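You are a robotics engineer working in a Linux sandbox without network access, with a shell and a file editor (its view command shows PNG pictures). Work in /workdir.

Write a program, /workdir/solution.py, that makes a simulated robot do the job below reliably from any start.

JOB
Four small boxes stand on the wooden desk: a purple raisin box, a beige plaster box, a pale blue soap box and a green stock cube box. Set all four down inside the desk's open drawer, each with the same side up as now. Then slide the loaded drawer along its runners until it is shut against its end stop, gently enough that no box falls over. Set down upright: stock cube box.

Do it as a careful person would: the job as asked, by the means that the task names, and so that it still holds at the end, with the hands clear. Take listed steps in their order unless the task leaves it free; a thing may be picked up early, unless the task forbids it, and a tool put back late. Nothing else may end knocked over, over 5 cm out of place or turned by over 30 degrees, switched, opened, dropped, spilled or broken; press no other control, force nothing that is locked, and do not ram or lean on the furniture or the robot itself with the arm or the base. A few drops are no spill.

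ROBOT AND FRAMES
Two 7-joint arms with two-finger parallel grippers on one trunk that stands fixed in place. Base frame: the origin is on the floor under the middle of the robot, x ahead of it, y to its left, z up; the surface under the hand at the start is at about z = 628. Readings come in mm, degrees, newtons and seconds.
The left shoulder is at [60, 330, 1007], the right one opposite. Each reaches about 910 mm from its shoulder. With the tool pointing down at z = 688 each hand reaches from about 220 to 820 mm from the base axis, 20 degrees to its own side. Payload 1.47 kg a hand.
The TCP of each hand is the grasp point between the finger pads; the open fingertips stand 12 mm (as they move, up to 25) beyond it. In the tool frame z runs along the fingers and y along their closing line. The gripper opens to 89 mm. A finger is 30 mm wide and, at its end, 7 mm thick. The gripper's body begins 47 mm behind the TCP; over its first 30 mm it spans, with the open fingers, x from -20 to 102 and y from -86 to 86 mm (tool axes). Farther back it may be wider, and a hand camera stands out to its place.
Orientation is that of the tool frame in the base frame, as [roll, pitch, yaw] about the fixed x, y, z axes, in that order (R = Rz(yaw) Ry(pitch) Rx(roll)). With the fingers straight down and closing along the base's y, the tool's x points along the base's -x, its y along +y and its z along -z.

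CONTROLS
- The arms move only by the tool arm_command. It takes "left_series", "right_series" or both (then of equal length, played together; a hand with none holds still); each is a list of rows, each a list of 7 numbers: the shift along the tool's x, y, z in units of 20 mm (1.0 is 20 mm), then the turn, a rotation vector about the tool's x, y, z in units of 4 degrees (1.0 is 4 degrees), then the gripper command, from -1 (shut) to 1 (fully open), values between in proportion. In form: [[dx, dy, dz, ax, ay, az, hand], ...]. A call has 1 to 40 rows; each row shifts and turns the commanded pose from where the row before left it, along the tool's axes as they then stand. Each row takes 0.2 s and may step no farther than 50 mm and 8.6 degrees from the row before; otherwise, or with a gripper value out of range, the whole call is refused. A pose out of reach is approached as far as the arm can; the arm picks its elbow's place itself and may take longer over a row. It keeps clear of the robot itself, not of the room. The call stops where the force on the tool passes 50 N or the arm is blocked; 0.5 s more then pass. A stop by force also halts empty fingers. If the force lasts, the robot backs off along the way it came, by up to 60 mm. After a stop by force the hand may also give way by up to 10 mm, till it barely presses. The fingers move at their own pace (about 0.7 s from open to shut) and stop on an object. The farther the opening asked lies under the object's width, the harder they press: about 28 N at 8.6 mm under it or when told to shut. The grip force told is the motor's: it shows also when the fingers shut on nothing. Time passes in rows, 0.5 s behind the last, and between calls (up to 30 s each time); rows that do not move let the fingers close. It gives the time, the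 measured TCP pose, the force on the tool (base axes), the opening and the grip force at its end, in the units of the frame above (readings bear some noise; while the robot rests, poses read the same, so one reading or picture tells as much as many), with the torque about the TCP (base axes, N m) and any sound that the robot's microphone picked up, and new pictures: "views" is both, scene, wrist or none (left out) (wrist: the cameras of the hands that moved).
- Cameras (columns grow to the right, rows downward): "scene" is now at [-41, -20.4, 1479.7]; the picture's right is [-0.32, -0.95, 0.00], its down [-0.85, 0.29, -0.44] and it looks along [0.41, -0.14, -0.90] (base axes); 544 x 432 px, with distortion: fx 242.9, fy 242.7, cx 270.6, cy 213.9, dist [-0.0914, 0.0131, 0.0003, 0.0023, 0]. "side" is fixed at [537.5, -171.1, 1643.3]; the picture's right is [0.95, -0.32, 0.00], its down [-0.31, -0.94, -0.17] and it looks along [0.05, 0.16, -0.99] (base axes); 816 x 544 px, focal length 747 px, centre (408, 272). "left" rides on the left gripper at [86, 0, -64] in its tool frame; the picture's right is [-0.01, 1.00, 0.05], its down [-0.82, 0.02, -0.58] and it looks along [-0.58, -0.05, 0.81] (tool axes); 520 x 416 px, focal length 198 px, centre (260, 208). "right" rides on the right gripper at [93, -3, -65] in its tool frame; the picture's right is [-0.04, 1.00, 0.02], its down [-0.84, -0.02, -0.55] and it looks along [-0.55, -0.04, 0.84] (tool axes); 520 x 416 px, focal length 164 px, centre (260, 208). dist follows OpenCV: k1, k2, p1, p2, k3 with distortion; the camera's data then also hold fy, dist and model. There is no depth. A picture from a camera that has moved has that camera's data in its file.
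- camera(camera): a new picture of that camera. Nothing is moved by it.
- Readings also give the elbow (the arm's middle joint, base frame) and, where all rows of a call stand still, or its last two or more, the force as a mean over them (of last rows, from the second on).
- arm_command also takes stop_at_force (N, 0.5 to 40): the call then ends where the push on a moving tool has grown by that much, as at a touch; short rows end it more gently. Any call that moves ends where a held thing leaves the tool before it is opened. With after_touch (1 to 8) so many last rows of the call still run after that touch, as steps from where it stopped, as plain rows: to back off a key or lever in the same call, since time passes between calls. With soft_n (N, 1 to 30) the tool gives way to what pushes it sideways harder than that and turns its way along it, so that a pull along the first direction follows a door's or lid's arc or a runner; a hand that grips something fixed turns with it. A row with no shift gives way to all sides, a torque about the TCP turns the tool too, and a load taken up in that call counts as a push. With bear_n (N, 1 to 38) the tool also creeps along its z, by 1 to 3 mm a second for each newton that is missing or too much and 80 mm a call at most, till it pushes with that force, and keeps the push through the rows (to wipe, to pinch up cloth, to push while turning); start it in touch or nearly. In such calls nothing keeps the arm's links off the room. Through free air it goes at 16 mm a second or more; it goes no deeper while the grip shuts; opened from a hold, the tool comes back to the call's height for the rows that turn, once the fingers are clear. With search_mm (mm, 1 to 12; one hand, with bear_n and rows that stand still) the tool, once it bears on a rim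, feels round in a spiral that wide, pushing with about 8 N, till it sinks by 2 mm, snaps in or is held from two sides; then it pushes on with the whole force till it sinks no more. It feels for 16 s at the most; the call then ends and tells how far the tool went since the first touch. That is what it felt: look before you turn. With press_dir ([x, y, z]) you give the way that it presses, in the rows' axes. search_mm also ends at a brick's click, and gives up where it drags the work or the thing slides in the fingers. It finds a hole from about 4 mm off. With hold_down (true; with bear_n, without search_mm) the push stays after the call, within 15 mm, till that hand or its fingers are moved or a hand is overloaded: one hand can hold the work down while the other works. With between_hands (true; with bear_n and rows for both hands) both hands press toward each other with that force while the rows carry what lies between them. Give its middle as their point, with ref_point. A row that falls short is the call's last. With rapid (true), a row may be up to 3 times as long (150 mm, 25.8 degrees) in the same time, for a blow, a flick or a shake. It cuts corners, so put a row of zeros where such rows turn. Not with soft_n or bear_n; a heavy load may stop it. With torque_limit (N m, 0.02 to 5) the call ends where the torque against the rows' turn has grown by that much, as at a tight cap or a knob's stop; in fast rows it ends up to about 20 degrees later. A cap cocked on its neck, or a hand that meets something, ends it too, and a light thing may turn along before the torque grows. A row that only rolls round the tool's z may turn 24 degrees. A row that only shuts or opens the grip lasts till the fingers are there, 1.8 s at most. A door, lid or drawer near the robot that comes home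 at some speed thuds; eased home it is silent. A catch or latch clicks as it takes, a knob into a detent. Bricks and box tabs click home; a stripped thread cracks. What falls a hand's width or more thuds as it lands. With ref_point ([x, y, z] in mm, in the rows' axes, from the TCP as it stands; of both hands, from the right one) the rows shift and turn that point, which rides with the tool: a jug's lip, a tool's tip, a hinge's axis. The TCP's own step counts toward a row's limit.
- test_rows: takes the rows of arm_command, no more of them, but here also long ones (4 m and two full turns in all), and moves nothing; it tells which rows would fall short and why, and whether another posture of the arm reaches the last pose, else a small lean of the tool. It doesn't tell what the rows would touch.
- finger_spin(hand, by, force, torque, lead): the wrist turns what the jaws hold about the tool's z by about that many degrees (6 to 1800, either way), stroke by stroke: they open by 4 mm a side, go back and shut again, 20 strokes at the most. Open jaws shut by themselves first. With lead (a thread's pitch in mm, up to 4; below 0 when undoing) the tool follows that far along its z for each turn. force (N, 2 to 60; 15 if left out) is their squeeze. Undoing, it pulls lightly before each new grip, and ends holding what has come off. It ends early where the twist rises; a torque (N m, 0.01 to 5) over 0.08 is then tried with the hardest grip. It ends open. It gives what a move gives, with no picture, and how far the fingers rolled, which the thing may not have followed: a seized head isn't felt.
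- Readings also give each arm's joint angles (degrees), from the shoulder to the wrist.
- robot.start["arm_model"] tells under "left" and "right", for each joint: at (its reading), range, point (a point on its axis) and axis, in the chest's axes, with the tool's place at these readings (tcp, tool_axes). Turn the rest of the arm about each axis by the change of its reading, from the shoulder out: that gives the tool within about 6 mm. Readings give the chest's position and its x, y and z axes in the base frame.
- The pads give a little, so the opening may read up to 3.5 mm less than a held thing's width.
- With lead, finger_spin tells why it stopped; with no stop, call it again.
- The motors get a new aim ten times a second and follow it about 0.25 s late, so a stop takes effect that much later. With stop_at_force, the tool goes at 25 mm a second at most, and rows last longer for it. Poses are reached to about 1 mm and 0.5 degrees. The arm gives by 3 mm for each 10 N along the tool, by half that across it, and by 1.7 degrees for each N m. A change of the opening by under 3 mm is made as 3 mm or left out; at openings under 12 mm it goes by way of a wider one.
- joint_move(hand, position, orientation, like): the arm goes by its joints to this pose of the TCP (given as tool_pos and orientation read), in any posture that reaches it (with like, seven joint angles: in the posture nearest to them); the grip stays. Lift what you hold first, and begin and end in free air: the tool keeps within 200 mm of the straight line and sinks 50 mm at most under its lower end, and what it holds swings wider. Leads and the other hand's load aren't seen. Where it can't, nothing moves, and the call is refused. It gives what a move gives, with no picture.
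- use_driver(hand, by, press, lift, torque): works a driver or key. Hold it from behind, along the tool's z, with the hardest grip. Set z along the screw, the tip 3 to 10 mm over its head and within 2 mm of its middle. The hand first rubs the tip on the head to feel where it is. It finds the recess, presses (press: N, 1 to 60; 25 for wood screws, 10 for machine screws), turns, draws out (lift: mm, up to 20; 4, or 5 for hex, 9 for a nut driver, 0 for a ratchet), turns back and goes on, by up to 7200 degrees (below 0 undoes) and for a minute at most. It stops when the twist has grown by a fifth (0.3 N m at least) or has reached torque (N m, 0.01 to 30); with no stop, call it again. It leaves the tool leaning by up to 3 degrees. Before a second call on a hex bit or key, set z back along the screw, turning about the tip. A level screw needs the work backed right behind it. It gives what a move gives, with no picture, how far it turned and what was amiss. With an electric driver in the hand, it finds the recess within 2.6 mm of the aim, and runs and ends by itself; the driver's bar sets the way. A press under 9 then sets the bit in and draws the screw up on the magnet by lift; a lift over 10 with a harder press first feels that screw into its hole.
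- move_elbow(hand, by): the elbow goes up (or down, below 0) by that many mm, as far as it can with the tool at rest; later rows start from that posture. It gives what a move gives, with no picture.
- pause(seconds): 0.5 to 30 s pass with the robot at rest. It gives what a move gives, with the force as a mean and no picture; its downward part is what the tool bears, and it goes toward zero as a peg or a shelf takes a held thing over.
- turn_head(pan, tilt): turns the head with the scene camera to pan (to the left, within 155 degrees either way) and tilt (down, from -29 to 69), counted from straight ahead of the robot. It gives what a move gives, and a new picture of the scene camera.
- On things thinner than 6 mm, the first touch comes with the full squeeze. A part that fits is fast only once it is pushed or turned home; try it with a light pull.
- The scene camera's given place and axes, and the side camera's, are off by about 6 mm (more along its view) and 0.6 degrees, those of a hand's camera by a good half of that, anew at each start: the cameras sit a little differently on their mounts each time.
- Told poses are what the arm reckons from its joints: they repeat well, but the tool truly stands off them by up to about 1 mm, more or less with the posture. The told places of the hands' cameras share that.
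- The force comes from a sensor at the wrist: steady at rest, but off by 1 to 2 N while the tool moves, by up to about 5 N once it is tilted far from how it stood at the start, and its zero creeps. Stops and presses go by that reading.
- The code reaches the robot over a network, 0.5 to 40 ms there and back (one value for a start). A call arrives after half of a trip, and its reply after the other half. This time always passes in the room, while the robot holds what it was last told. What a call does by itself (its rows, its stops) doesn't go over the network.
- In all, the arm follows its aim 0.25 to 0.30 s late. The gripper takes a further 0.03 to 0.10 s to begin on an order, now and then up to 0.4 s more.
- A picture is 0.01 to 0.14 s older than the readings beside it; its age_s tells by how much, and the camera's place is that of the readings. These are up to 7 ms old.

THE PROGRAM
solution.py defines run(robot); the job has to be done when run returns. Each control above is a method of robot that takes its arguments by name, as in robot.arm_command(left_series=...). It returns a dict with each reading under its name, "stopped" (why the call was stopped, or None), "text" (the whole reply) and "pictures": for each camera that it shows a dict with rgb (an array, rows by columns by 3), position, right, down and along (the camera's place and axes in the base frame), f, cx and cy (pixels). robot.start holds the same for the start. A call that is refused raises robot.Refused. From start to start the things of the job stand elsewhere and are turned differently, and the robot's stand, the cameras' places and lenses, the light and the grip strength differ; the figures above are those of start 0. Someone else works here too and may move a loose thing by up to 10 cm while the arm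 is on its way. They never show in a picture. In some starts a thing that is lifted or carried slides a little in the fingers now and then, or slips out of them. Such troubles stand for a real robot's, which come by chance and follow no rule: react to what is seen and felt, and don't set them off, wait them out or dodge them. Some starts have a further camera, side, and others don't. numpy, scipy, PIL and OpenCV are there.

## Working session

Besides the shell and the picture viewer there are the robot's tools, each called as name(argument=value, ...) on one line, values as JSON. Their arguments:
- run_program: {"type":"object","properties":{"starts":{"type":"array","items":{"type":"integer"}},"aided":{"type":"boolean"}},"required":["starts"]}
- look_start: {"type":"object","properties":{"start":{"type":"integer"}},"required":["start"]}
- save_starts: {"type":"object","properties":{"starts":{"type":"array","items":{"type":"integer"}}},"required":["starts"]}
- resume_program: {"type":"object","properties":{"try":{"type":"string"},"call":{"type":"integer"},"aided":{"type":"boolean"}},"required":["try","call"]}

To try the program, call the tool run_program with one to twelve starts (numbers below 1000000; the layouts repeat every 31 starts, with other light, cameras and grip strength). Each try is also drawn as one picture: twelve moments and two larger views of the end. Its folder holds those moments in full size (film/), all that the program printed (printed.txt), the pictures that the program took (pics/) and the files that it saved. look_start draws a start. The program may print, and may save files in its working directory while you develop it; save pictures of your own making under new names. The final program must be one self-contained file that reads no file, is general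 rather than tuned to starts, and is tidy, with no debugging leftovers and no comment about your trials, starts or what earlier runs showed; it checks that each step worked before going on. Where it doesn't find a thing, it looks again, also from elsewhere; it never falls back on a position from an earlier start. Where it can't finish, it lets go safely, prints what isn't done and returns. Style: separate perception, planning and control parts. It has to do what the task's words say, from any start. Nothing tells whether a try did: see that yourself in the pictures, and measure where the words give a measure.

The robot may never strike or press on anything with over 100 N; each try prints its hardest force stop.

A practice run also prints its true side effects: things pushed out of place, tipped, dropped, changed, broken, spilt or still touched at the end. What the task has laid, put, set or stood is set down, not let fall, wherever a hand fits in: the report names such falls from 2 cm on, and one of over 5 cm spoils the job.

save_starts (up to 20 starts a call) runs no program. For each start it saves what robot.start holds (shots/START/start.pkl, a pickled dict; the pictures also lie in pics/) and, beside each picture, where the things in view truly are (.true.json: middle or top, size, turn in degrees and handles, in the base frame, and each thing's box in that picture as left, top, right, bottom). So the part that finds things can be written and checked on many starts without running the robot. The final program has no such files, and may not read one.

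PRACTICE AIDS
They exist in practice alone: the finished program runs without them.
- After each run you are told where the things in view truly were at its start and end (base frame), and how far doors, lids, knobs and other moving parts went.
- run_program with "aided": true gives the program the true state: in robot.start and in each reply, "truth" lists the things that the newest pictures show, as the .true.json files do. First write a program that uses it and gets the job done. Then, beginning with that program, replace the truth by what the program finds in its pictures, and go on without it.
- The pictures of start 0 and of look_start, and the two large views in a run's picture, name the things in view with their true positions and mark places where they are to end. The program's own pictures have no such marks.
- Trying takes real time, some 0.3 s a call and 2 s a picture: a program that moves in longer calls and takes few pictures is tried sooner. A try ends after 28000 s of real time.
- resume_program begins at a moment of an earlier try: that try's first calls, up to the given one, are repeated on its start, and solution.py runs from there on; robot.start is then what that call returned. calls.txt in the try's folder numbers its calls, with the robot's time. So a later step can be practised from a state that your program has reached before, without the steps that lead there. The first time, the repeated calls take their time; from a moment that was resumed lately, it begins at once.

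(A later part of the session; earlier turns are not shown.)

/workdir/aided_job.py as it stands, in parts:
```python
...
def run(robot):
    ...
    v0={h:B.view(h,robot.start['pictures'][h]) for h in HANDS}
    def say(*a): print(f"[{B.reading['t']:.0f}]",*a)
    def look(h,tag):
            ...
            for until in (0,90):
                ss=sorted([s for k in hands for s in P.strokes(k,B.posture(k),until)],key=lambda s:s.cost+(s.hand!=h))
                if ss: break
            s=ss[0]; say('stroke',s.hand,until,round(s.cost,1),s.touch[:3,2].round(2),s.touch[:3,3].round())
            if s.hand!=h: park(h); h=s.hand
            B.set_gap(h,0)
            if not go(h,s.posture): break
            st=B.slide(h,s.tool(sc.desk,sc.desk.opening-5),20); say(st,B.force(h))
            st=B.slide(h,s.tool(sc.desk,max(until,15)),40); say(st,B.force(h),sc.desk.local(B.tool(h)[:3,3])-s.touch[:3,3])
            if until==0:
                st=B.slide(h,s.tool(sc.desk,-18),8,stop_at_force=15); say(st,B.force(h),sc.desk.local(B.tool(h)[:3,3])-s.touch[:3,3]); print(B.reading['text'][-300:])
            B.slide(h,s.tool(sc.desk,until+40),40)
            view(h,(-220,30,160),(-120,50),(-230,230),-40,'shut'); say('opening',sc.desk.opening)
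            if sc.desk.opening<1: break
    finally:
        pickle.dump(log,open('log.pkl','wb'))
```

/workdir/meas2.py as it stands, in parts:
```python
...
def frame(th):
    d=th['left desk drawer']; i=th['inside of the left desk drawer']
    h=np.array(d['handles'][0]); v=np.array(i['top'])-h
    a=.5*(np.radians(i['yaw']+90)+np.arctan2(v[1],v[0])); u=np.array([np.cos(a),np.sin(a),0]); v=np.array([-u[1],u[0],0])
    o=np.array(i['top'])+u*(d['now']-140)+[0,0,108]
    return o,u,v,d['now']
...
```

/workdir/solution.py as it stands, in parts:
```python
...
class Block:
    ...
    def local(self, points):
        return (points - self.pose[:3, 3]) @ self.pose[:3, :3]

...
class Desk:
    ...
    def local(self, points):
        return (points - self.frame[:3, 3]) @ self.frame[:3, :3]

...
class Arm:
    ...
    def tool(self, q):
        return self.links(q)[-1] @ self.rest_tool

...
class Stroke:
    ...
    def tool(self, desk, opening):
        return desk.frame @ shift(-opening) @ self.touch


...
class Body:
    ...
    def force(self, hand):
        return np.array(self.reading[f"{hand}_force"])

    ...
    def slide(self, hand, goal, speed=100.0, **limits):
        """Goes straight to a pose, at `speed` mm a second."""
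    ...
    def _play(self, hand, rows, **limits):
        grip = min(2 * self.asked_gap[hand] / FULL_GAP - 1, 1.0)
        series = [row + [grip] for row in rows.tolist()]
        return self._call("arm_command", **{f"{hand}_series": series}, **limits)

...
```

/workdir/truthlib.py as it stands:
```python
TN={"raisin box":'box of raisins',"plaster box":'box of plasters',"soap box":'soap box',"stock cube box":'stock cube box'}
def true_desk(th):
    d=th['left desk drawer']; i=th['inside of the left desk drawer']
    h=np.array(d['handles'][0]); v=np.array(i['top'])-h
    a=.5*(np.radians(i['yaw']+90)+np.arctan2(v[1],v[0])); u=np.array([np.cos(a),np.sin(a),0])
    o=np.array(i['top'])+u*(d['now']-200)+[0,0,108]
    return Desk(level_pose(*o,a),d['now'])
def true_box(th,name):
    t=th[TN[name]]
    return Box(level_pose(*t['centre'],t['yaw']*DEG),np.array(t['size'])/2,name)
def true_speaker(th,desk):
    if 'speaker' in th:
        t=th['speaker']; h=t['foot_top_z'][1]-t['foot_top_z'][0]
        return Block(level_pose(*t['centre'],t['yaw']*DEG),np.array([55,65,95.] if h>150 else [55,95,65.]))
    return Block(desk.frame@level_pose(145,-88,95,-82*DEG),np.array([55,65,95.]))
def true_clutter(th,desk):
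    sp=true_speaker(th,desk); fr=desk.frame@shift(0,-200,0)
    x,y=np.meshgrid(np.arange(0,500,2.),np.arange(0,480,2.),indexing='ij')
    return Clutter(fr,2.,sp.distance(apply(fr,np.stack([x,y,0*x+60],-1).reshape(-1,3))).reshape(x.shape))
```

run_program(starts=[0,11,21], aided=true)

```text
start 0: the program ran to its end; ended at 182 s after 124 calls; force stops 0; side effects: none; picture: runs/004_start0/film.png
truly, at the start (base frame, mm): box of raisins middle [647.0, 32.0, 747.0], turned -92.0 degrees; inside of the left desk drawer top [496.0, -175.0, 628.0], turned -86.0 degrees; box of plasters middle [781.0, -110.0, 748.0], turned -161.0 degrees; soap box middle [639.0, -171.0, 751.0], turned 4.0 degrees; stock cube box middle [704.0, 24.0, 761.0], turned -81.0 degrees; left desk drawer middle [488.0, -175.0, 643.0], slid to 278.0 (shut 0.0, open 300.0); speaker middle [725.0, -245.0, 831.0], turned -78.0 degrees; storage box lid middle [754.0, -439.0, 892.0], turned -86.0 degrees
truly, at the end (base frame, mm): box of raisins middle [565.0, -67.0, 639.0], turned -87.0 degrees; box of plasters middle [656.0, -140.0, 640.0], turned 94.0 degrees; soap box middle [663.0, -254.0, 643.0], turned -86.0 degrees; stock cube box middle [659.0, -27.0, 653.0], turned -86.0 degrees; left desk drawer middle [677.0, -162.0, 643.0], slid to 88.3 (shut 0.0, open 300.0); speaker middle [725.0, -245.0, 831.0], turned -78.0 degrees
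truly, parts that move: left desk drawer slides from 0 (shut) to 300 (open) mm: 278 at the start, 88.3 to 278 on the way, 88.3 at the end
box', 'centre': [470.0, -40.0, 748.0], 'size': [70.0, 30.0, 50.0], 'yaw': -86.0, 'tilt': 0, 'foot_top_z': [723.0, 773.0]} [470.5 -40.8 748.2]
[84] set stopped in row 9 (right hand): the force on the tool changed by as much as was asked; the commanded pose now lies on the row's line, as far along as the tool got [0.2 0.2 0.3] [-0.1 -0.2  0. ]
[90] placed None [-0.5  0.8  0. ] 0
[90] plan soap box right cost 1.5 tilt 21 room 15.1 gap 88
[100] down None [-0.   0.3 -0.7] [ 0.2 -0.3 -0.4]
[102] grip 55.9 56.0 22.9 [0.6 0.5 2. ] [-0.   0.4 -0. ]
[104] lift None 55.9 [ 0.2 -0.3 -0.8]
[105] {'name': 'soap box', 'centre': [640.0, -170.0, 820.0], 'size': [88.0, 56.0, 30.0], 'yaw': 4.0, 'tilt': 0, 'foot_top_z': [805.0, 836.0]}
[107] swing None 3.0 [  20.    8.    8.  110.  -16.    9. -163.] 1.3 13.0
[112] {'name': 'soap box', 'centre': [474.0, -268.0, 738.0], 'size': [88.0, 56.0, 30.0], 'yaw': -86.0, 'tilt': 0, 'foot_top_z': [723.0, 753.0]} [ 474.8 -267.   737.8]
[118] set stopped in row 9 (right hand): the force on the tool changed by as much as was asked; the commanded pose now lies on the row's line, as far along as the tool got [ 0.  -0.1 -0.1] [0.2 0.1 0. ]
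[124] placed None [-0.8 -1.2  0. ] 0
[124] plan plaster box right cost 5.5 tilt 22 room 10.1 gap 89
[127] swing None 5.3 [ 27.   1.  -6. 129. -23.  59.  -6.] 2.3 44.0
[138] down None [-0.5 -0.3 -0.2] [0.2 0.3 0.2]
[140] grip 65.9 65.0 24.3 [-0.2  0.2  1.9] [-0.4 -0.2  0.3]
[143] lift None 65.9 [-0.2  0.   0.4]
[144] {'name': 'box of plasters', 'centre': [796.0, -95.0, 819.0], 'size': [100.0, 65.0, 25.0], 'yaw': -161.0, 'tilt': 1, 'foot_top_z': [806.0, 832.0]}
[152] {'name': 'box of plasters', 'centre': [467.0, -155.0, 731.0], 'size': [100.0, 65.0, 25.0], 'yaw': 94.0, 'tilt': 8, 'foot_top_z': [713.0, 748.0]} [ 467.2 -153.5  734.6]
[158] set stopped in row 4 (right hand): the force on the tool changed by as much as was asked; the commanded pose now lies on the row's line, as far along as the tool got [0.2 0.8 8. ] [0.1 0.1 0.4]
[164] placed None [-0.2 -0.6 -0.5] 0
[166] swing None 2.3 [ 50.   4.  -5. 127. -30.  65. 119.] 1.3 24.0
[166] stroke right 90 2.2 [ 0.21  0.   -0.98] [  2. 107. -50.]
[170] swing None 6.2 [ 81.  -3. -34. 163. -43.  15. 104.] 1.8 51.0
[174] None [-10.9  -1.7   4.6]
[179] None [-10.6  -0.9   0.2] [-92.16609907  -0.49488958  -1.03718842]
[181] stuck right
[181] stuck right
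[181] stuck right
[181] opening 278.0
[181] stroke right 90 2.1 [ 0.21  0.   -0.98] [  2. 107. -50.]
[182] stuck right

start 11: the program ran to its end; ended at 183 s after 124 calls; force stops 0; side effects: none; picture: runs/004_start11/film.png
truly, at the start (base frame, mm): box of raisins middle [565.0, 637.0, 760.0], turned -106.0 degrees; inside of the left desk drawer top [742.0, 313.0, 641.0], turned -4.0 degrees; box of plasters middle [678.0, 406.0, 761.0], turned 87.0 degrees; soap box middle [756.0, 403.0, 764.0], turned 86.0 degrees; stock cube box middle [610.0, 533.0, 774.0], turned 37.0 degrees; left desk drawer middle [741.0, 304.0, 656.0], slid to 226.3 (shut 0.0, open 300.0)
truly, at the end (base frame, mm): box of raisins middle [711.0, 436.0, 652.0], turned 85.0 degrees; box of plasters middle [796.0, 463.0, 653.0], turned -49.0 degrees; soap box middle [638.0, 467.0, 656.0], turned 86.0 degrees; stock cube box middle [705.0, 507.0, 666.0], turned -94.0 degrees; left desk drawer middle [759.0, 530.0, 656.0], slid to -0.0 (shut 0.0, open 300.0); speaker middle [842.0, 477.0, 844.0], turned 4.0 degrees
truly, parts that move: left desk drawer slides from 0 (shut) to 300 (open) mm: 226.3 at the start, -0 to 226.3 on the way, -0 at the end
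e row's line, as far along as the tool got [-0.4  0.2 -0.2] [0.  0.  0.3]
[91] placed None [-0.1 -0.1  0. ] 0
[91] plan soap box left cost 6.4 tilt 7 room 4.6 gap 68
[100] down None [ 0.1 -0.1  0.6] [ 0.1 -0.1  0.5]
[101] grip 55.9 56.0 23.4 [0.2 0.  0.5] [0.  0.1 0.3]
[104] lift None 55.9 [-0.1  0.3 -1. ]
[105] {'name': 'soap box', 'centre': [742.0, 389.0, 838.0], 'size': [88.0, 56.0, 30.0], 'yaw': 86.0, 'tilt': 0, 'foot_top_z': [823.0, 854.0]}
[108] {'name': 'soap box', 'centre': [619.0, 242.0, 751.0], 'size': [88.0, 56.0, 30.0], 'yaw': 86.0, 'tilt': 0, 'foot_top_z': [735.0, 766.0]} [618.7 241.5 751.4]
[116] set stopped in row 9 (left hand): the force on the tool changed by as much as was asked; the commanded pose now lies on the row's line, as far along as the tool got [0.5 0.5 0.6] [0.1 0.  0.9]
[122] placed None [1.  0.9 0. ] 0
[122] plan plaster box left cost 0.1 tilt 7 room 11.9 gap 89
[126] swing None 2.5 [-3. 36. -2. 88. -7. 55. 86.] 4.7 160.0
[132] down None [-0.2  0.1  0.6] [-0.1  0.2  0.3]
[134] grip 63.2 65.0 26.8 [0.3 0.  0.4] [-0.1  0.   1.1]
[137] lift None 63.2 [-0.1  0.1  0.1]
[138] {'name': 'box of plasters', 'centre': [678.0, 406.0, 826.0], 'size': [100.0, 65.0, 25.0], 'yaw': 87.0, 'tilt': 1, 'foot_top_z': [813.0, 839.0]}
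[144] {'name': 'box of plasters', 'centre': [778.0, 238.0, 748.0], 'size': [100.0, 65.0, 25.0], 'yaw': -49.0, 'tilt': 0, 'foot_top_z': [735.0, 761.0]} [777.6 237.8 748.9]
[151] set stopped in row 9 (left hand): the force on the tool changed by as much as was asked; the commanded pose now lies on the row's line, as far along as the tool got [0.7 0.1 0.8] [ 0.2 -0.1  0.8]
[157] placed None [ 0.5 -0.4 -0.5] 0
[162] stroke left 0 1.9 [ 0.67  0.   -0.74] [ -5. 113. -88.]
[170] None [ 0.8 -8.9  0.3]
[176] None [ 2. -9. -4.] [-16.97643604   0.24521417   0.71525251]
[180] stopped in row 16 (left hand): the force on the tool changed by as much as was asked; the commanded pose now lies on the row's line, as far along as the tool got [ 0.  -0.7  0.3] [-5.14958687  0.32030542  1.11525251]
 -280.0]
chest position: [-0.0, -0.0, 1007.2]
chest axes: [[1.0, 0.0, 0.0], [0.0, 1.0, 0.0], [0.0, 0.0, 1.0]]
head pan, tilt: [24.2, 45.5]
stopped in row 16 (left hand): the force on the tool changed by as much as was asked; the commanded pose now lies on the row's line, as far along as the tool got
[182] stuck left
[182] stuck left
[182] stuck left
[182] opening 226.3
[182] stroke left 0 1.5 [ 0.67  0.   -0.74] [ -5. 113. -88.]
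[183] stuck left

start 21: the program ran to its end; ended at 194 s after 124 calls; force stops 0; side effects: none; picture: runs/004_start21/film.png
truly, at the start (base frame, mm): box of raisins middle [893.0, -71.0, 757.0], turned -160.0 degrees; inside of the left desk drawer top [798.0, -286.0, 638.0], turned -49.0 degrees; box of plasters middle [826.0, -146.0, 759.0], turned 135.0 degrees; soap box middle [877.0, -227.0, 761.0], turned 41.0 degrees; stock cube box middle [766.0, -49.0, 771.0], turned 49.0 degrees; left desk drawer middle [792.0, -291.0, 653.0], slid to 232.9 (shut 0.0, open 300.0)
truly, at the end (base frame, mm): box of raisins middle [1013.0, -197.0, 649.0], turned 176.0 degrees; box of plasters middle [913.0, -118.0, 651.0], turned -94.0 degrees; soap box middle [1014.0, -277.0, 653.0], turned -49.0 degrees; stock cube box middle [837.0, -85.0, 663.0], turned 131.0 degrees; left desk drawer middle [968.0, -138.0, 653.0], slid to -0.0 (shut 0.0, open 300.0); speaker middle [990.0, -235.0, 841.0], turned -41.0 degrees; storage box lid middle [1129.0, -372.0, 902.0], turned -49.0 degrees; storage box middle [1129.0, -372.0, 821.0], turned -49.0 degrees
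truly, parts that move: left desk drawer slides from 0 (shut) to 300 (open) mm: 232.9 at the start, -0 to 232.9 on the way, -0 at the end
 762.0]} [ 821.8 -363.3  749. ]
[86] set stopped in row 11 (right hand): the force on the tool changed by as much as was asked; the commanded pose now lies on the row's line, as far along as the tool got [ 0.1 -0.5 -0.8] [1.4 2.5 2.1]
[92] placed None [ 1.  -0.7  0. ] 0
[92] plan plaster box right cost 3.0 tilt 36 room 11.9 gap 89
[103] down None [-0.3 -0.1 -1.8] [1.5 0.8 2. ]
[105] grip 63.6 65.0 22.2 [1.8 0.9 2. ] [-0.1  0.  -1.1]
[108] lift None 63.6 [2.  0.7 1.7]
[109] {'name': 'box of plasters', 'centre': [827.0, -147.0, 826.0], 'size': [100.0, 65.0, 25.0], 'yaw': 135.0, 'tilt': 1, 'foot_top_z': [812.0, 839.0]}
[116] {'name': 'box of plasters', 'centre': [724.0, -285.0, 752.0], 'size': [100.0, 65.0, 25.0], 'yaw': -94.0, 'tilt': 0, 'foot_top_z': [739.0, 765.0]} [ 723.6 -286.7  750.9]
[124] set stopped in row 11 (right hand): the force on the tool changed by as much as was asked; the commanded pose now lies on the row's line, as far along as the tool got [-0.5 -0.4 -0.4] [-1.1  1.7 -0.1]
[130] placed None [-0.4  1.2  0.5] 0
[130] plan soap box right cost 5.6 tilt 28 room 6.8 gap 88
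[139] down None [0.7 0.8 0.1] [-0.2  1.7  0.2]
[141] grip 56.0 56.0 23.0 [-0.8  1.8  0.3] [0.7 0.8 0.1]
[144] lift None 56.0 [ 0.   2.2 -1. ]
[145] {'name': 'soap box', 'centre': [856.0, -227.0, 837.0], 'size': [88.0, 56.0, 30.0], 'yaw': 41.0, 'tilt': 0, 'foot_top_z': [822.0, 852.0]}
[150] {'name': 'soap box', 'centre': [839.0, -429.0, 749.0], 'size': [88.0, 56.0, 30.0], 'yaw': -49.0, 'tilt': 0, 'foot_top_z': [733.0, 764.0]} [ 839.9 -430.8  748.3]
[158] set stopped in row 11 (right hand): the force on the tool changed by as much as was asked; the commanded pose now lies on the row's line, as far along as the tool got [ 0.1 -0.1  0.3] [1.8 0.3 1.6]
[164] placed None [-0.4  1.1  0. ] 0
[169] stroke right 0 2.0 [ 0.79  0.   -0.62] [ -6. -58. -65.]
[176] None [-10.8   0.1   2.9]
[182] None [-8.9 -0.7  1.5] [-13.0697244   -0.86704145  -0.57845564]
[185] stopped in row 9 (right hand): the force on the tool changed by as much as was asked; the commanded pose now lies on the row's line, as far along as the tool got [-2.4  2.3  0.6] [-5.89161231 -1.15808597  0.42154436]
est position: [0.0, 0.2, 1006.7]
chest axes: [[1.0, 0.0, 0.0], [0.0, 1.0, 0.0], [0.0, 0.0, 1.0]]
head pan, tilt: [-21.6, 42.8]
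heard: thud
stopped in row 9 (right hand): the force on the tool changed by as much as was asked; the commanded pose now lies on the row's line, as far along as the tool got
[194] opening -0.0
```

View /workdir/runs/004_start21/film.png

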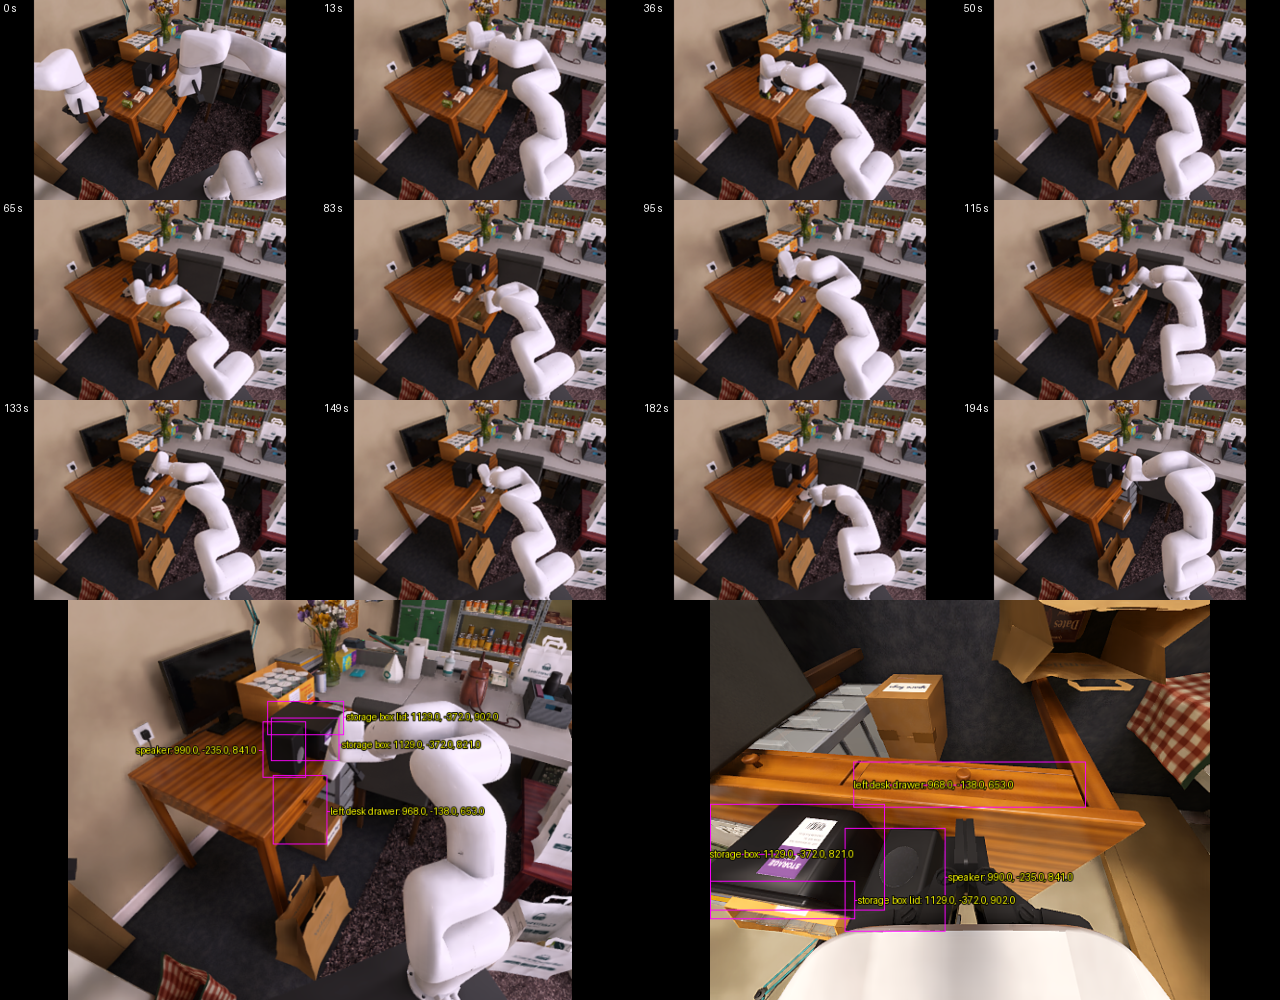

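```bash
cd /workdir; tail -22 runs/004_start21/calls.txt | cut -c1-150
```

```text
103 155.4 s arm_command
104 158.2 s arm_command
105 159.3 s arm_command
106 161.3 s arm_command
107 162.2 s arm_command
108 163.4 s arm_command
109 164.4 s pause
110 164.4 s camera
111 168.0 s joint_move
112 169.0 s pause
113 169.1 s camera
114 171.3 s arm_command
115 173.1 s joint_move
116 174.2 s joint_move
117 176.3 s arm_command
118 182.5 s arm_command
119 184.9 s arm_command
120 186.4 s arm_command
121 189.5 s joint_move
122 192.6 s joint_move
123 193.6 s pause
124 193.7 s camera
```

```bash
cd /workdir; python3 - <<'E'
s=open('aided_job.py').read()
s=s.replace("""def say(*a): print(f"[{B.reading['t']:.0f}]",*a)""","""LF=open('say.txt','w')
    def say(*a): print(f"[{B.reading['t']:.0f}]",*a,file=LF,flush=True)""")
s=s.replace("""                st=B.slide(h,s.tool(sc.desk,-18),8,stop_at_force=15); say(st,B.force(h),sc.desk.local(B.tool(h)[:3,3])-s.touch[:3,3]); print(B.reading['text'][-300:])
""","""                for k in range(20):
                    st=B._play(h,np.tile(np.r_[B.tool(h)[:3,:3].T@sc.desk.frame[:3,0]/20,0,0,0],(2,1))); f=B.force(h)@sc.desk.frame[:3,:3]
                    say('end',st,f.round(1),(sc.desk.local(B.tool(h)[:3,3])-s.touch[:3,3]).round(1),'heard' in B.reading['text'])
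                    if f[0]<-28 or st: break
            sc.desk.opening=until
""").replace("max(until,15)","max(until,20)")
open('aided_job.py','w').write(s)
E
cat src/[a-e]_*.py aided_job.py > solution.py
```

```text
(no output)
```

run_program(starts=[3,8,9,12,13,14,17,19,24,25], aided=true)

```text
start 3: the program ran to its end; ended at 316 s after 233 calls; force stops 0; side effects: none; picture: runs/005_start3/film.png
truly, at the start (base frame, mm): box of raisins middle [578.0, -454.0, 758.0], turned 114.0 degrees; inside of the left desk drawer top [475.0, -692.0, 639.0], turned -85.0 degrees; box of plasters middle [763.0, -591.0, 759.0], turned -38.0 degrees; soap box middle [570.0, -608.0, 762.0], turned 57.0 degrees; stock cube box middle [734.0, -447.0, 772.0], turned -117.0 degrees; left desk drawer middle [466.0, -693.0, 654.0], slid to 229.1 (shut 0.0, open 300.0); living room door lever middle [642.0, 283.0, 1028.0], turned to -0.0 degrees (shut 0.0, open 40.0); speaker middle [654.0, -765.0, 842.0], turned -83.0 degrees
truly, at the end (base frame, mm): box of raisins middle [630.0, -552.0, 650.0], turned -85.0 degrees; box of plasters middle [628.0, -566.0, 673.0], turned -85.0 degrees; soap box middle [647.0, -681.0, 654.0], turned 50.0 degrees; stock cube box middle [631.0, -787.0, 664.0], turned -175.0 degrees; left desk drawer middle [694.0, -671.0, 654.0], slid to -0.0 (shut 0.0, open 300.0); speaker middle [654.0, -765.0, 842.0], turned -83.0 degrees; living room door middle [591.0, 557.0, 1006.0], turned to 95.0 degrees (shut 0.0, open 100.0); living room door lever middle [642.0, 283.0, 1028.0], turned to -0.0 degrees (shut 0.0, open 40.0); storage box lid middle [690.0, -954.0, 903.0], turned -85.0 degrees; storage box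 middle [690.0, -954.0, 822.0], turned -85.0 degrees
truly, parts that move: left desk drawer slides from 0 (shut) to 300 (open) mm: 229.1 at the start, -0 to 229.1 on the way, -0 at the end; living room door lever turns from 0 (shut) to 40 (open) degrees: -0 at the start, -0 to -0 on the way, -0 at the end; living room door turns from 0 (shut) to 100 (open) degrees: 95 at the start, 95 to 95 on the way, 95 at the end

start 8: the program ran to its end; ended at 209 s after 154 calls; force stops 0; side effects: none; picture: runs/005_start8/film.png
truly, at the start (base frame, mm): box of raisins middle [751.0, 150.0, 759.0], turned 88.0 degrees; inside of the left desk drawer top [783.0, -216.0, 640.0], turned -38.0 degrees; box of plasters middle [712.0, -119.0, 761.0], turned -27.0 degrees; soap box middle [829.0, -170.0, 763.0], turned 52.0 degrees; stock cube box middle [817.0, 37.0, 773.0], turned 163.0 degrees; left desk drawer middle [778.0, -223.0, 655.0], slid to 200.0 (shut 0.0, open 300.0); living room door lever middle [179.0, 558.0, 1029.0], turned to -0.0 degrees (shut 0.0, open 40.0)
truly, at the end (base frame, mm): box of raisins middle [977.0, -176.0, 651.0], turned 25.0 degrees; box of plasters middle [782.0, -53.0, 653.0], turned 96.0 degrees; soap box middle [865.0, -108.0, 655.0], turned 96.0 degrees; stock cube box middle [891.0, -192.0, 665.0], turned 127.0 degrees; left desk drawer middle [902.0, -66.0, 655.0], slid to -0.0 (shut 0.0, open 300.0); living room door lever middle [179.0, 558.0, 1029.0], turned to -0.0 degrees (shut 0.0, open 40.0); speaker middle [941.0, -157.0, 843.0], turned -30.0 degrees
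truly, parts that move: left desk drawer slides from 0 (shut) to 300 (open) mm: 200 at the start, -0 to 200 on the way, -0 at the end; living room door lever turns from 0 (shut) to 40 (open) degrees: -0 at the start, -0 to -0 on the way, -0 at the end; right desk drawer slides from 0 (shut) to 300 (open) mm: -0 at the start, -0 to -0 on the way, -0 at the end

start 9: the program ran to its end; ended at 308 s after 228 calls; force stops 0; side effects: none; picture: runs/005_start9/film.png
truly, at the start (base frame, mm): box of raisins middle [425.0, -559.0, 756.0], turned 103.0 degrees; inside of the left desk drawer top [365.0, -747.0, 637.0], turned -93.0 degrees; box of plasters middle [665.0, -704.0, 758.0], turned 165.0 degrees; soap box middle [500.0, -668.0, 760.0], turned 91.0 degrees; stock cube box middle [602.0, -561.0, 770.0], turned 106.0 degrees; left desk drawer middle [356.0, -747.0, 652.0], slid to 206.3 (shut 0.0, open 300.0); living room door lever middle [647.0, 195.0, 1026.0], turned to -0.0 degrees (shut 0.0, open 40.0); speaker middle [514.0, -828.0, 810.0], turned -88.0 degrees
truly, at the end (base frame, mm): box of raisins middle [471.0, -644.0, 648.0], turned -3.0 degrees; box of plasters middle [480.0, -861.0, 700.0], turned 177.0 degrees; soap box middle [499.0, -740.0, 652.0], turned 42.0 degrees; stock cube box middle [473.0, -863.0, 662.0], turned -3.0 degrees; left desk drawer middle [563.0, -757.0, 652.0], slid to -0.0 (shut 0.0, open 300.0); speaker middle [514.0, -828.0, 810.0], turned -88.0 degrees; living room door middle [635.0, 474.0, 1004.0], turned to 95.0 degrees (shut 0.0, open 100.0); storage box lid middle [518.0, -1037.0, 901.0], turned -93.0 degrees; storage box middle [518.0, -1037.0, 820.0], turned -93.0 degrees
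truly, parts that move: left desk drawer slides from 0 (shut) to 300 (open) mm: 206.3 at the start, -0 to 206.3 on the way, -0 at the end; living room door lever turns from 0 (shut) to 40 (open) degrees: -0 at the start, -0 to -0 on the way, -0 at the end; living room door turns from 0 (shut) to 100 (open) degrees: 95 at the start, 95 to 95 on the way, 95 at the end

start 12: the program ran to its end; ended at 272 s after 202 calls; force stops 0; side effects: none; picture: runs/005_start12/film.png
truly, at the start (base frame, mm): box of raisins middle [714.0, 206.0, 746.0], turned 33.0 degrees; inside of the left desk drawer top [633.0, -31.0, 627.0], turned -86.0 degrees; box of plasters middle [881.0, 59.0, 747.0], turned 175.0 degrees; soap box middle [712.0, 53.0, 750.0], turned 102.0 degrees; stock cube box middle [866.0, 210.0, 760.0], turned 35.0 degrees; left desk drawer middle [624.0, -32.0, 641.0], slid to 247.2 (shut 0.0, open 300.0); speaker middle [823.0, -94.0, 800.0], turned -72.0 degrees; storage box lid middle [859.0, -298.0, 891.0], turned -86.0 degrees
truly, at the end (base frame, mm): box of raisins middle [819.0, 102.0, 638.0], turned 94.0 degrees; box of plasters middle [817.0, 100.0, 661.0], turned -86.0 degrees; soap box middle [832.0, -147.0, 642.0], turned 94.0 degrees; stock cube box middle [869.0, -25.0, 652.0], turned -26.0 degrees; left desk drawer middle [871.0, -15.0, 641.0], slid to -0.0 (shut 0.0, open 300.0); speaker middle [823.0, -94.0, 800.0], turned -72.0 degrees; storage box middle [859.0, -298.0, 810.0], turned -86.0 degrees; storage box lid middle [859.0, -298.0, 891.0], turned -86.0 degrees; right desk drawer middle [904.0, -479.0, 641.0], slid to -0.0 (shut 0.0, open 300.0)
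truly, parts that move: left desk drawer slides from 0 (shut) to 300 (open) mm: 247.2 at the start, -0 to 247.2 on the way, -0 at the end; right desk drawer slides from 0 (shut) to 300 (open) mm: -0 at the start, -0 to -0 on the way, -0 at the end

start 13: the program ran to its end; ended at 213 s after 147 calls; force stops 0; side effects: none; picture: runs/005_start13/film.png
truly, at the start (base frame, mm): box of raisins middle [829.0, -52.0, 751.0], turned -159.0 degrees; inside of the left desk drawer top [578.0, -78.0, 632.0], turned -92.0 degrees; box of plasters middle [711.0, 21.0, 752.0], turned -2.0 degrees; soap box middle [698.0, -88.0, 755.0], turned -2.0 degrees; stock cube box middle [757.0, 132.0, 765.0], turned 83.0 degrees; left desk drawer middle [570.0, -77.0, 647.0], slid to 255.3 (shut 0.0, open 300.0); storage box lid middle [785.0, -366.0, 896.0], turned -92.0 degrees; speaker middle [783.0, -173.0, 835.0], turned -87.0 degrees
truly, at the end (base frame, mm): box of raisins middle [793.0, -234.0, 643.0], turned 167.0 degrees; box of plasters middle [752.0, -72.0, 644.0], turned -2.0 degrees; soap box middle [817.0, 28.0, 647.0], turned 43.0 degrees; stock cube box middle [736.0, 26.0, 657.0], turned 88.0 degrees; left desk drawer middle [825.0, -85.0, 647.0], slid to -0.0 (shut 0.0, open 300.0); speaker middle [783.0, -173.0, 835.0], turned -87.0 degrees; storage box lid middle [785.0, -366.0, 896.0], turned -92.0 degrees; storage box middle [785.0, -366.0, 815.0], turned -92.0 degrees
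truly, parts that move: left desk drawer slides from 0 (shut) to 300 (open) mm: 255.3 at the start, -0 to 255.3 on the way, -0 at the end; right desk drawer slides from 0 (shut) to 300 (open) mm: -0 at the start, -0 to -0 on the way, -0 at the end

start 14: the program ran to its end; ended at 219 s after 155 calls; force stops 0; side effects: the hand isn't clear of desk left drawer; picture: runs/005_start14/film.png
truly, at the start (base frame, mm): box of raisins middle [670.0, 185.0, 751.0], turned 27.0 degrees; inside of the left desk drawer top [769.0, -14.0, 632.0], turned -48.0 degrees; box of plasters middle [907.0, 271.0, 752.0], turned -139.0 degrees; soap box middle [813.0, 17.0, 755.0], turned -46.0 degrees; stock cube box middle [797.0, 168.0, 765.0], turned 13.0 degrees; left desk drawer middle [763.0, -20.0, 647.0], slid to 224.6 (shut 0.0, open 300.0)
truly, at the end (base frame, mm): box of raisins middle [778.0, 163.0, 643.0], turned -138.0 degrees; box of plasters middle [913.0, 60.0, 644.0], turned 141.0 degrees; soap box middle [879.0, 148.0, 647.0], turned 42.0 degrees; stock cube box middle [832.0, 220.0, 657.0], turned 42.0 degrees; left desk drawer middle [931.0, 130.0, 647.0], slid to -0.0 (shut 0.0, open 300.0); speaker middle [953.0, 37.0, 835.0], turned -50.0 degrees; storage box middle [1095.0, -102.0, 815.0], turned -48.0 degrees; storage box lid middle [1095.0, -102.0, 896.0], turned -48.0 degrees
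truly, parts that move: left desk drawer slides from 0 (shut) to 300 (open) mm: 224.6 at the start, -0 to 224.6 on the way, -0 at the end

start 17: the program ran to its end; ended at 188 s after 140 calls; force stops 0; side effects: the hand isn't clear of desk left drawer; picture: runs/005_start17/film.png
truly, at the start (base frame, mm): box of raisins middle [370.0, 600.0, 753.0], turned 113.0 degrees; inside of the left desk drawer top [482.0, 343.0, 634.0], turned -42.0 degrees; box of plasters middle [514.0, 554.0, 755.0], turned -74.0 degrees; soap box middle [590.0, 453.0, 757.0], turned 48.0 degrees; stock cube box middle [570.0, 660.0, 767.0], turned -179.0 degrees; left desk drawer middle [476.0, 337.0, 649.0], slid to 288.6 (shut 0.0, open 300.0); speaker middle [703.0, 459.0, 837.0], turned -34.0 degrees
truly, at the end (base frame, mm): box of raisins middle [640.0, 485.0, 645.0], turned 48.0 degrees; box of plasters middle [607.0, 581.0, 647.0], turned -41.0 degrees; soap box middle [730.0, 548.0, 649.0], turned 48.0 degrees; stock cube box middle [726.0, 425.0, 659.0], turned 138.0 degrees; left desk drawer middle [669.0, 552.0, 649.0], slid to -0.0 (shut 0.0, open 300.0); speaker middle [703.0, 459.0, 837.0], turned -34.0 degrees; storage box middle [858.0, 341.0, 817.0], turned -42.0 degrees; storage box lid middle [858.0, 341.0, 898.0], turned -42.0 degrees
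truly, parts that move: left desk drawer slides from 0 (shut) to 300 (open) mm: 288.6 at the start, -0 to 288.6 on the way, -0 at the end

start 19: the program crashed; ended at 170 s after 120 calls; force stops 0; side effects: none; picture: runs/005_start19/film.png
truly, at the start (base frame, mm): box of raisins middle [579.0, -84.0, 743.0], turned -80.0 degrees; inside of the left desk drawer top [426.0, -164.0, 624.0], turned -94.0 degrees; box of plasters middle [737.0, 14.0, 745.0], turned -53.0 degrees; soap box middle [567.0, -181.0, 747.0], turned -4.0 degrees; stock cube box middle [709.0, -128.0, 757.0], turned -162.0 degrees; left desk drawer middle [418.0, -163.0, 639.0], slid to 277.0 (shut 0.0, open 300.0); storage box lid middle [642.0, -462.0, 888.0], turned -94.0 degrees; speaker middle [645.0, -268.0, 827.0], turned -90.0 degrees; storage box middle [642.0, -462.0, 807.0], turned -94.0 degrees; sealed water cup middle [858.0, -565.0, 899.0], turned -94.0 degrees
truly, at the end (base frame, mm): box of raisins middle [408.0, -32.0, 635.0], turned -94.0 degrees; inside of the left desk drawer top [426.0, -164.0, 624.0], turned -94.0 degrees; box of plasters middle [385.0, -274.0, 637.0], turned -94.0 degrees; soap box middle [445.0, -145.0, 639.0], turned -5.0 degrees; stock cube box middle [345.0, -95.0, 649.0], turned 176.0 degrees; left desk drawer middle [418.0, -163.0, 639.0], slid to 277.0 (shut 0.0, open 300.0); speaker middle [645.0, -268.0, 827.0], turned -90.0 degrees; storage box lid middle [645.0, -474.0, 888.0], turned -90.0 degrees; storage box middle [642.0, -462.0, 807.0], turned -94.0 degrees
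truly, parts that move: left desk drawer slides from 0 (shut) to 300 (open) mm: 277 at the start, 277 to 277 on the way, 277 at the end; right desk drawer slides from 0 (shut) to 300 (open) mm: -0 at the start, -0 to -0 on the way, -0 at the end
Traceback (most recent call last):
  File "solution.py", line 1175, in run
    s=ss[0]; say('stroke',s.hand,until,round(s.cost,1),s.touch[:3,2].round(2),s.touch[:3,3].round())
      ~~^^^
IndexError: list index out of range

start 24: the program ran to its end; ended at 226 s after 155 calls; force stops 0; side effects: none; picture: runs/005_start24/film.png
truly, at the start (base frame, mm): box of raisins middle [683.0, 85.0, 755.0], turned -88.0 degrees; inside of the left desk drawer top [503.0, -116.0, 636.0], turned -90.0 degrees; box of plasters middle [776.0, 83.0, 756.0], turned 72.0 degrees; soap box middle [625.0, -123.0, 759.0], turned 0.0 degrees; stock cube box middle [728.0, -84.0, 769.0], turned -78.0 degrees; left desk drawer middle [495.0, -116.0, 650.0], slid to 256.3 (shut 0.0, open 300.0); speaker middle [705.0, -202.0, 809.0], turned -82.0 degrees; storage box lid middle [720.0, -397.0, 900.0], turned -90.0 degrees; storage box middle [720.0, -397.0, 819.0], turned -90.0 degrees
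truly, at the end (base frame, mm): box of raisins middle [751.0, -124.0, 647.0], turned 135.0 degrees; box of plasters middle [696.0, 3.0, 648.0], turned 122.0 degrees; soap box middle [721.0, -245.0, 651.0], turned -82.0 degrees; stock cube box middle [667.0, -113.0, 661.0], turned -120.0 degrees; left desk drawer middle [751.0, -115.0, 650.0], slid to -0.0 (shut 0.0, open 300.0); speaker middle [707.0, -204.0, 809.0], turned -82.0 degrees; storage box lid middle [720.0, -397.0, 900.0], turned -90.0 degrees; storage box middle [720.0, -397.0, 819.0], turned -90.0 degrees
truly, parts that move: left desk drawer slides from 0 (shut) to 300 (open) mm: 256.3 at the start, -0 to 256.3 on the way, -0 at the end

start 25: the program ran to its end; ended at 198 s after 136 calls; force stops 0; side effects: the hand isn't clear of desk left drawer; picture: runs/005_start25/film.png
truly, at the start (base frame, mm): box of raisins middle [517.0, 519.0, 759.0], turned -18.0 degrees; inside of the left desk drawer top [781.0, 384.0, 640.0], turned 7.0 degrees; box of plasters middle [675.0, 493.0, 760.0], turned 22.0 degrees; soap box middle [771.0, 529.0, 763.0], turned 97.0 degrees; stock cube box middle [606.0, 605.0, 773.0], turned 64.0 degrees; left desk drawer middle [781.0, 376.0, 655.0], slid to 279.7 (shut 0.0, open 300.0)
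truly, at the end (base frame, mm): box of raisins middle [702.0, 557.0, 651.0], turned -83.0 degrees; box of plasters middle [625.0, 625.0, 652.0], turned 7.0 degrees; soap box middle [806.0, 618.0, 655.0], turned 8.0 degrees; stock cube box middle [716.0, 659.0, 665.0], turned 97.0 degrees; left desk drawer middle [749.0, 654.0, 655.0], slid to -0.0 (shut 0.0, open 300.0); speaker middle [841.0, 617.0, 843.0], turned 15.0 degrees
truly, parts that move: left desk drawer slides from 0 (shut) to 300 (open) mm: 279.7 at the start, -0 to 279.7 on the way, -0 at the end
```

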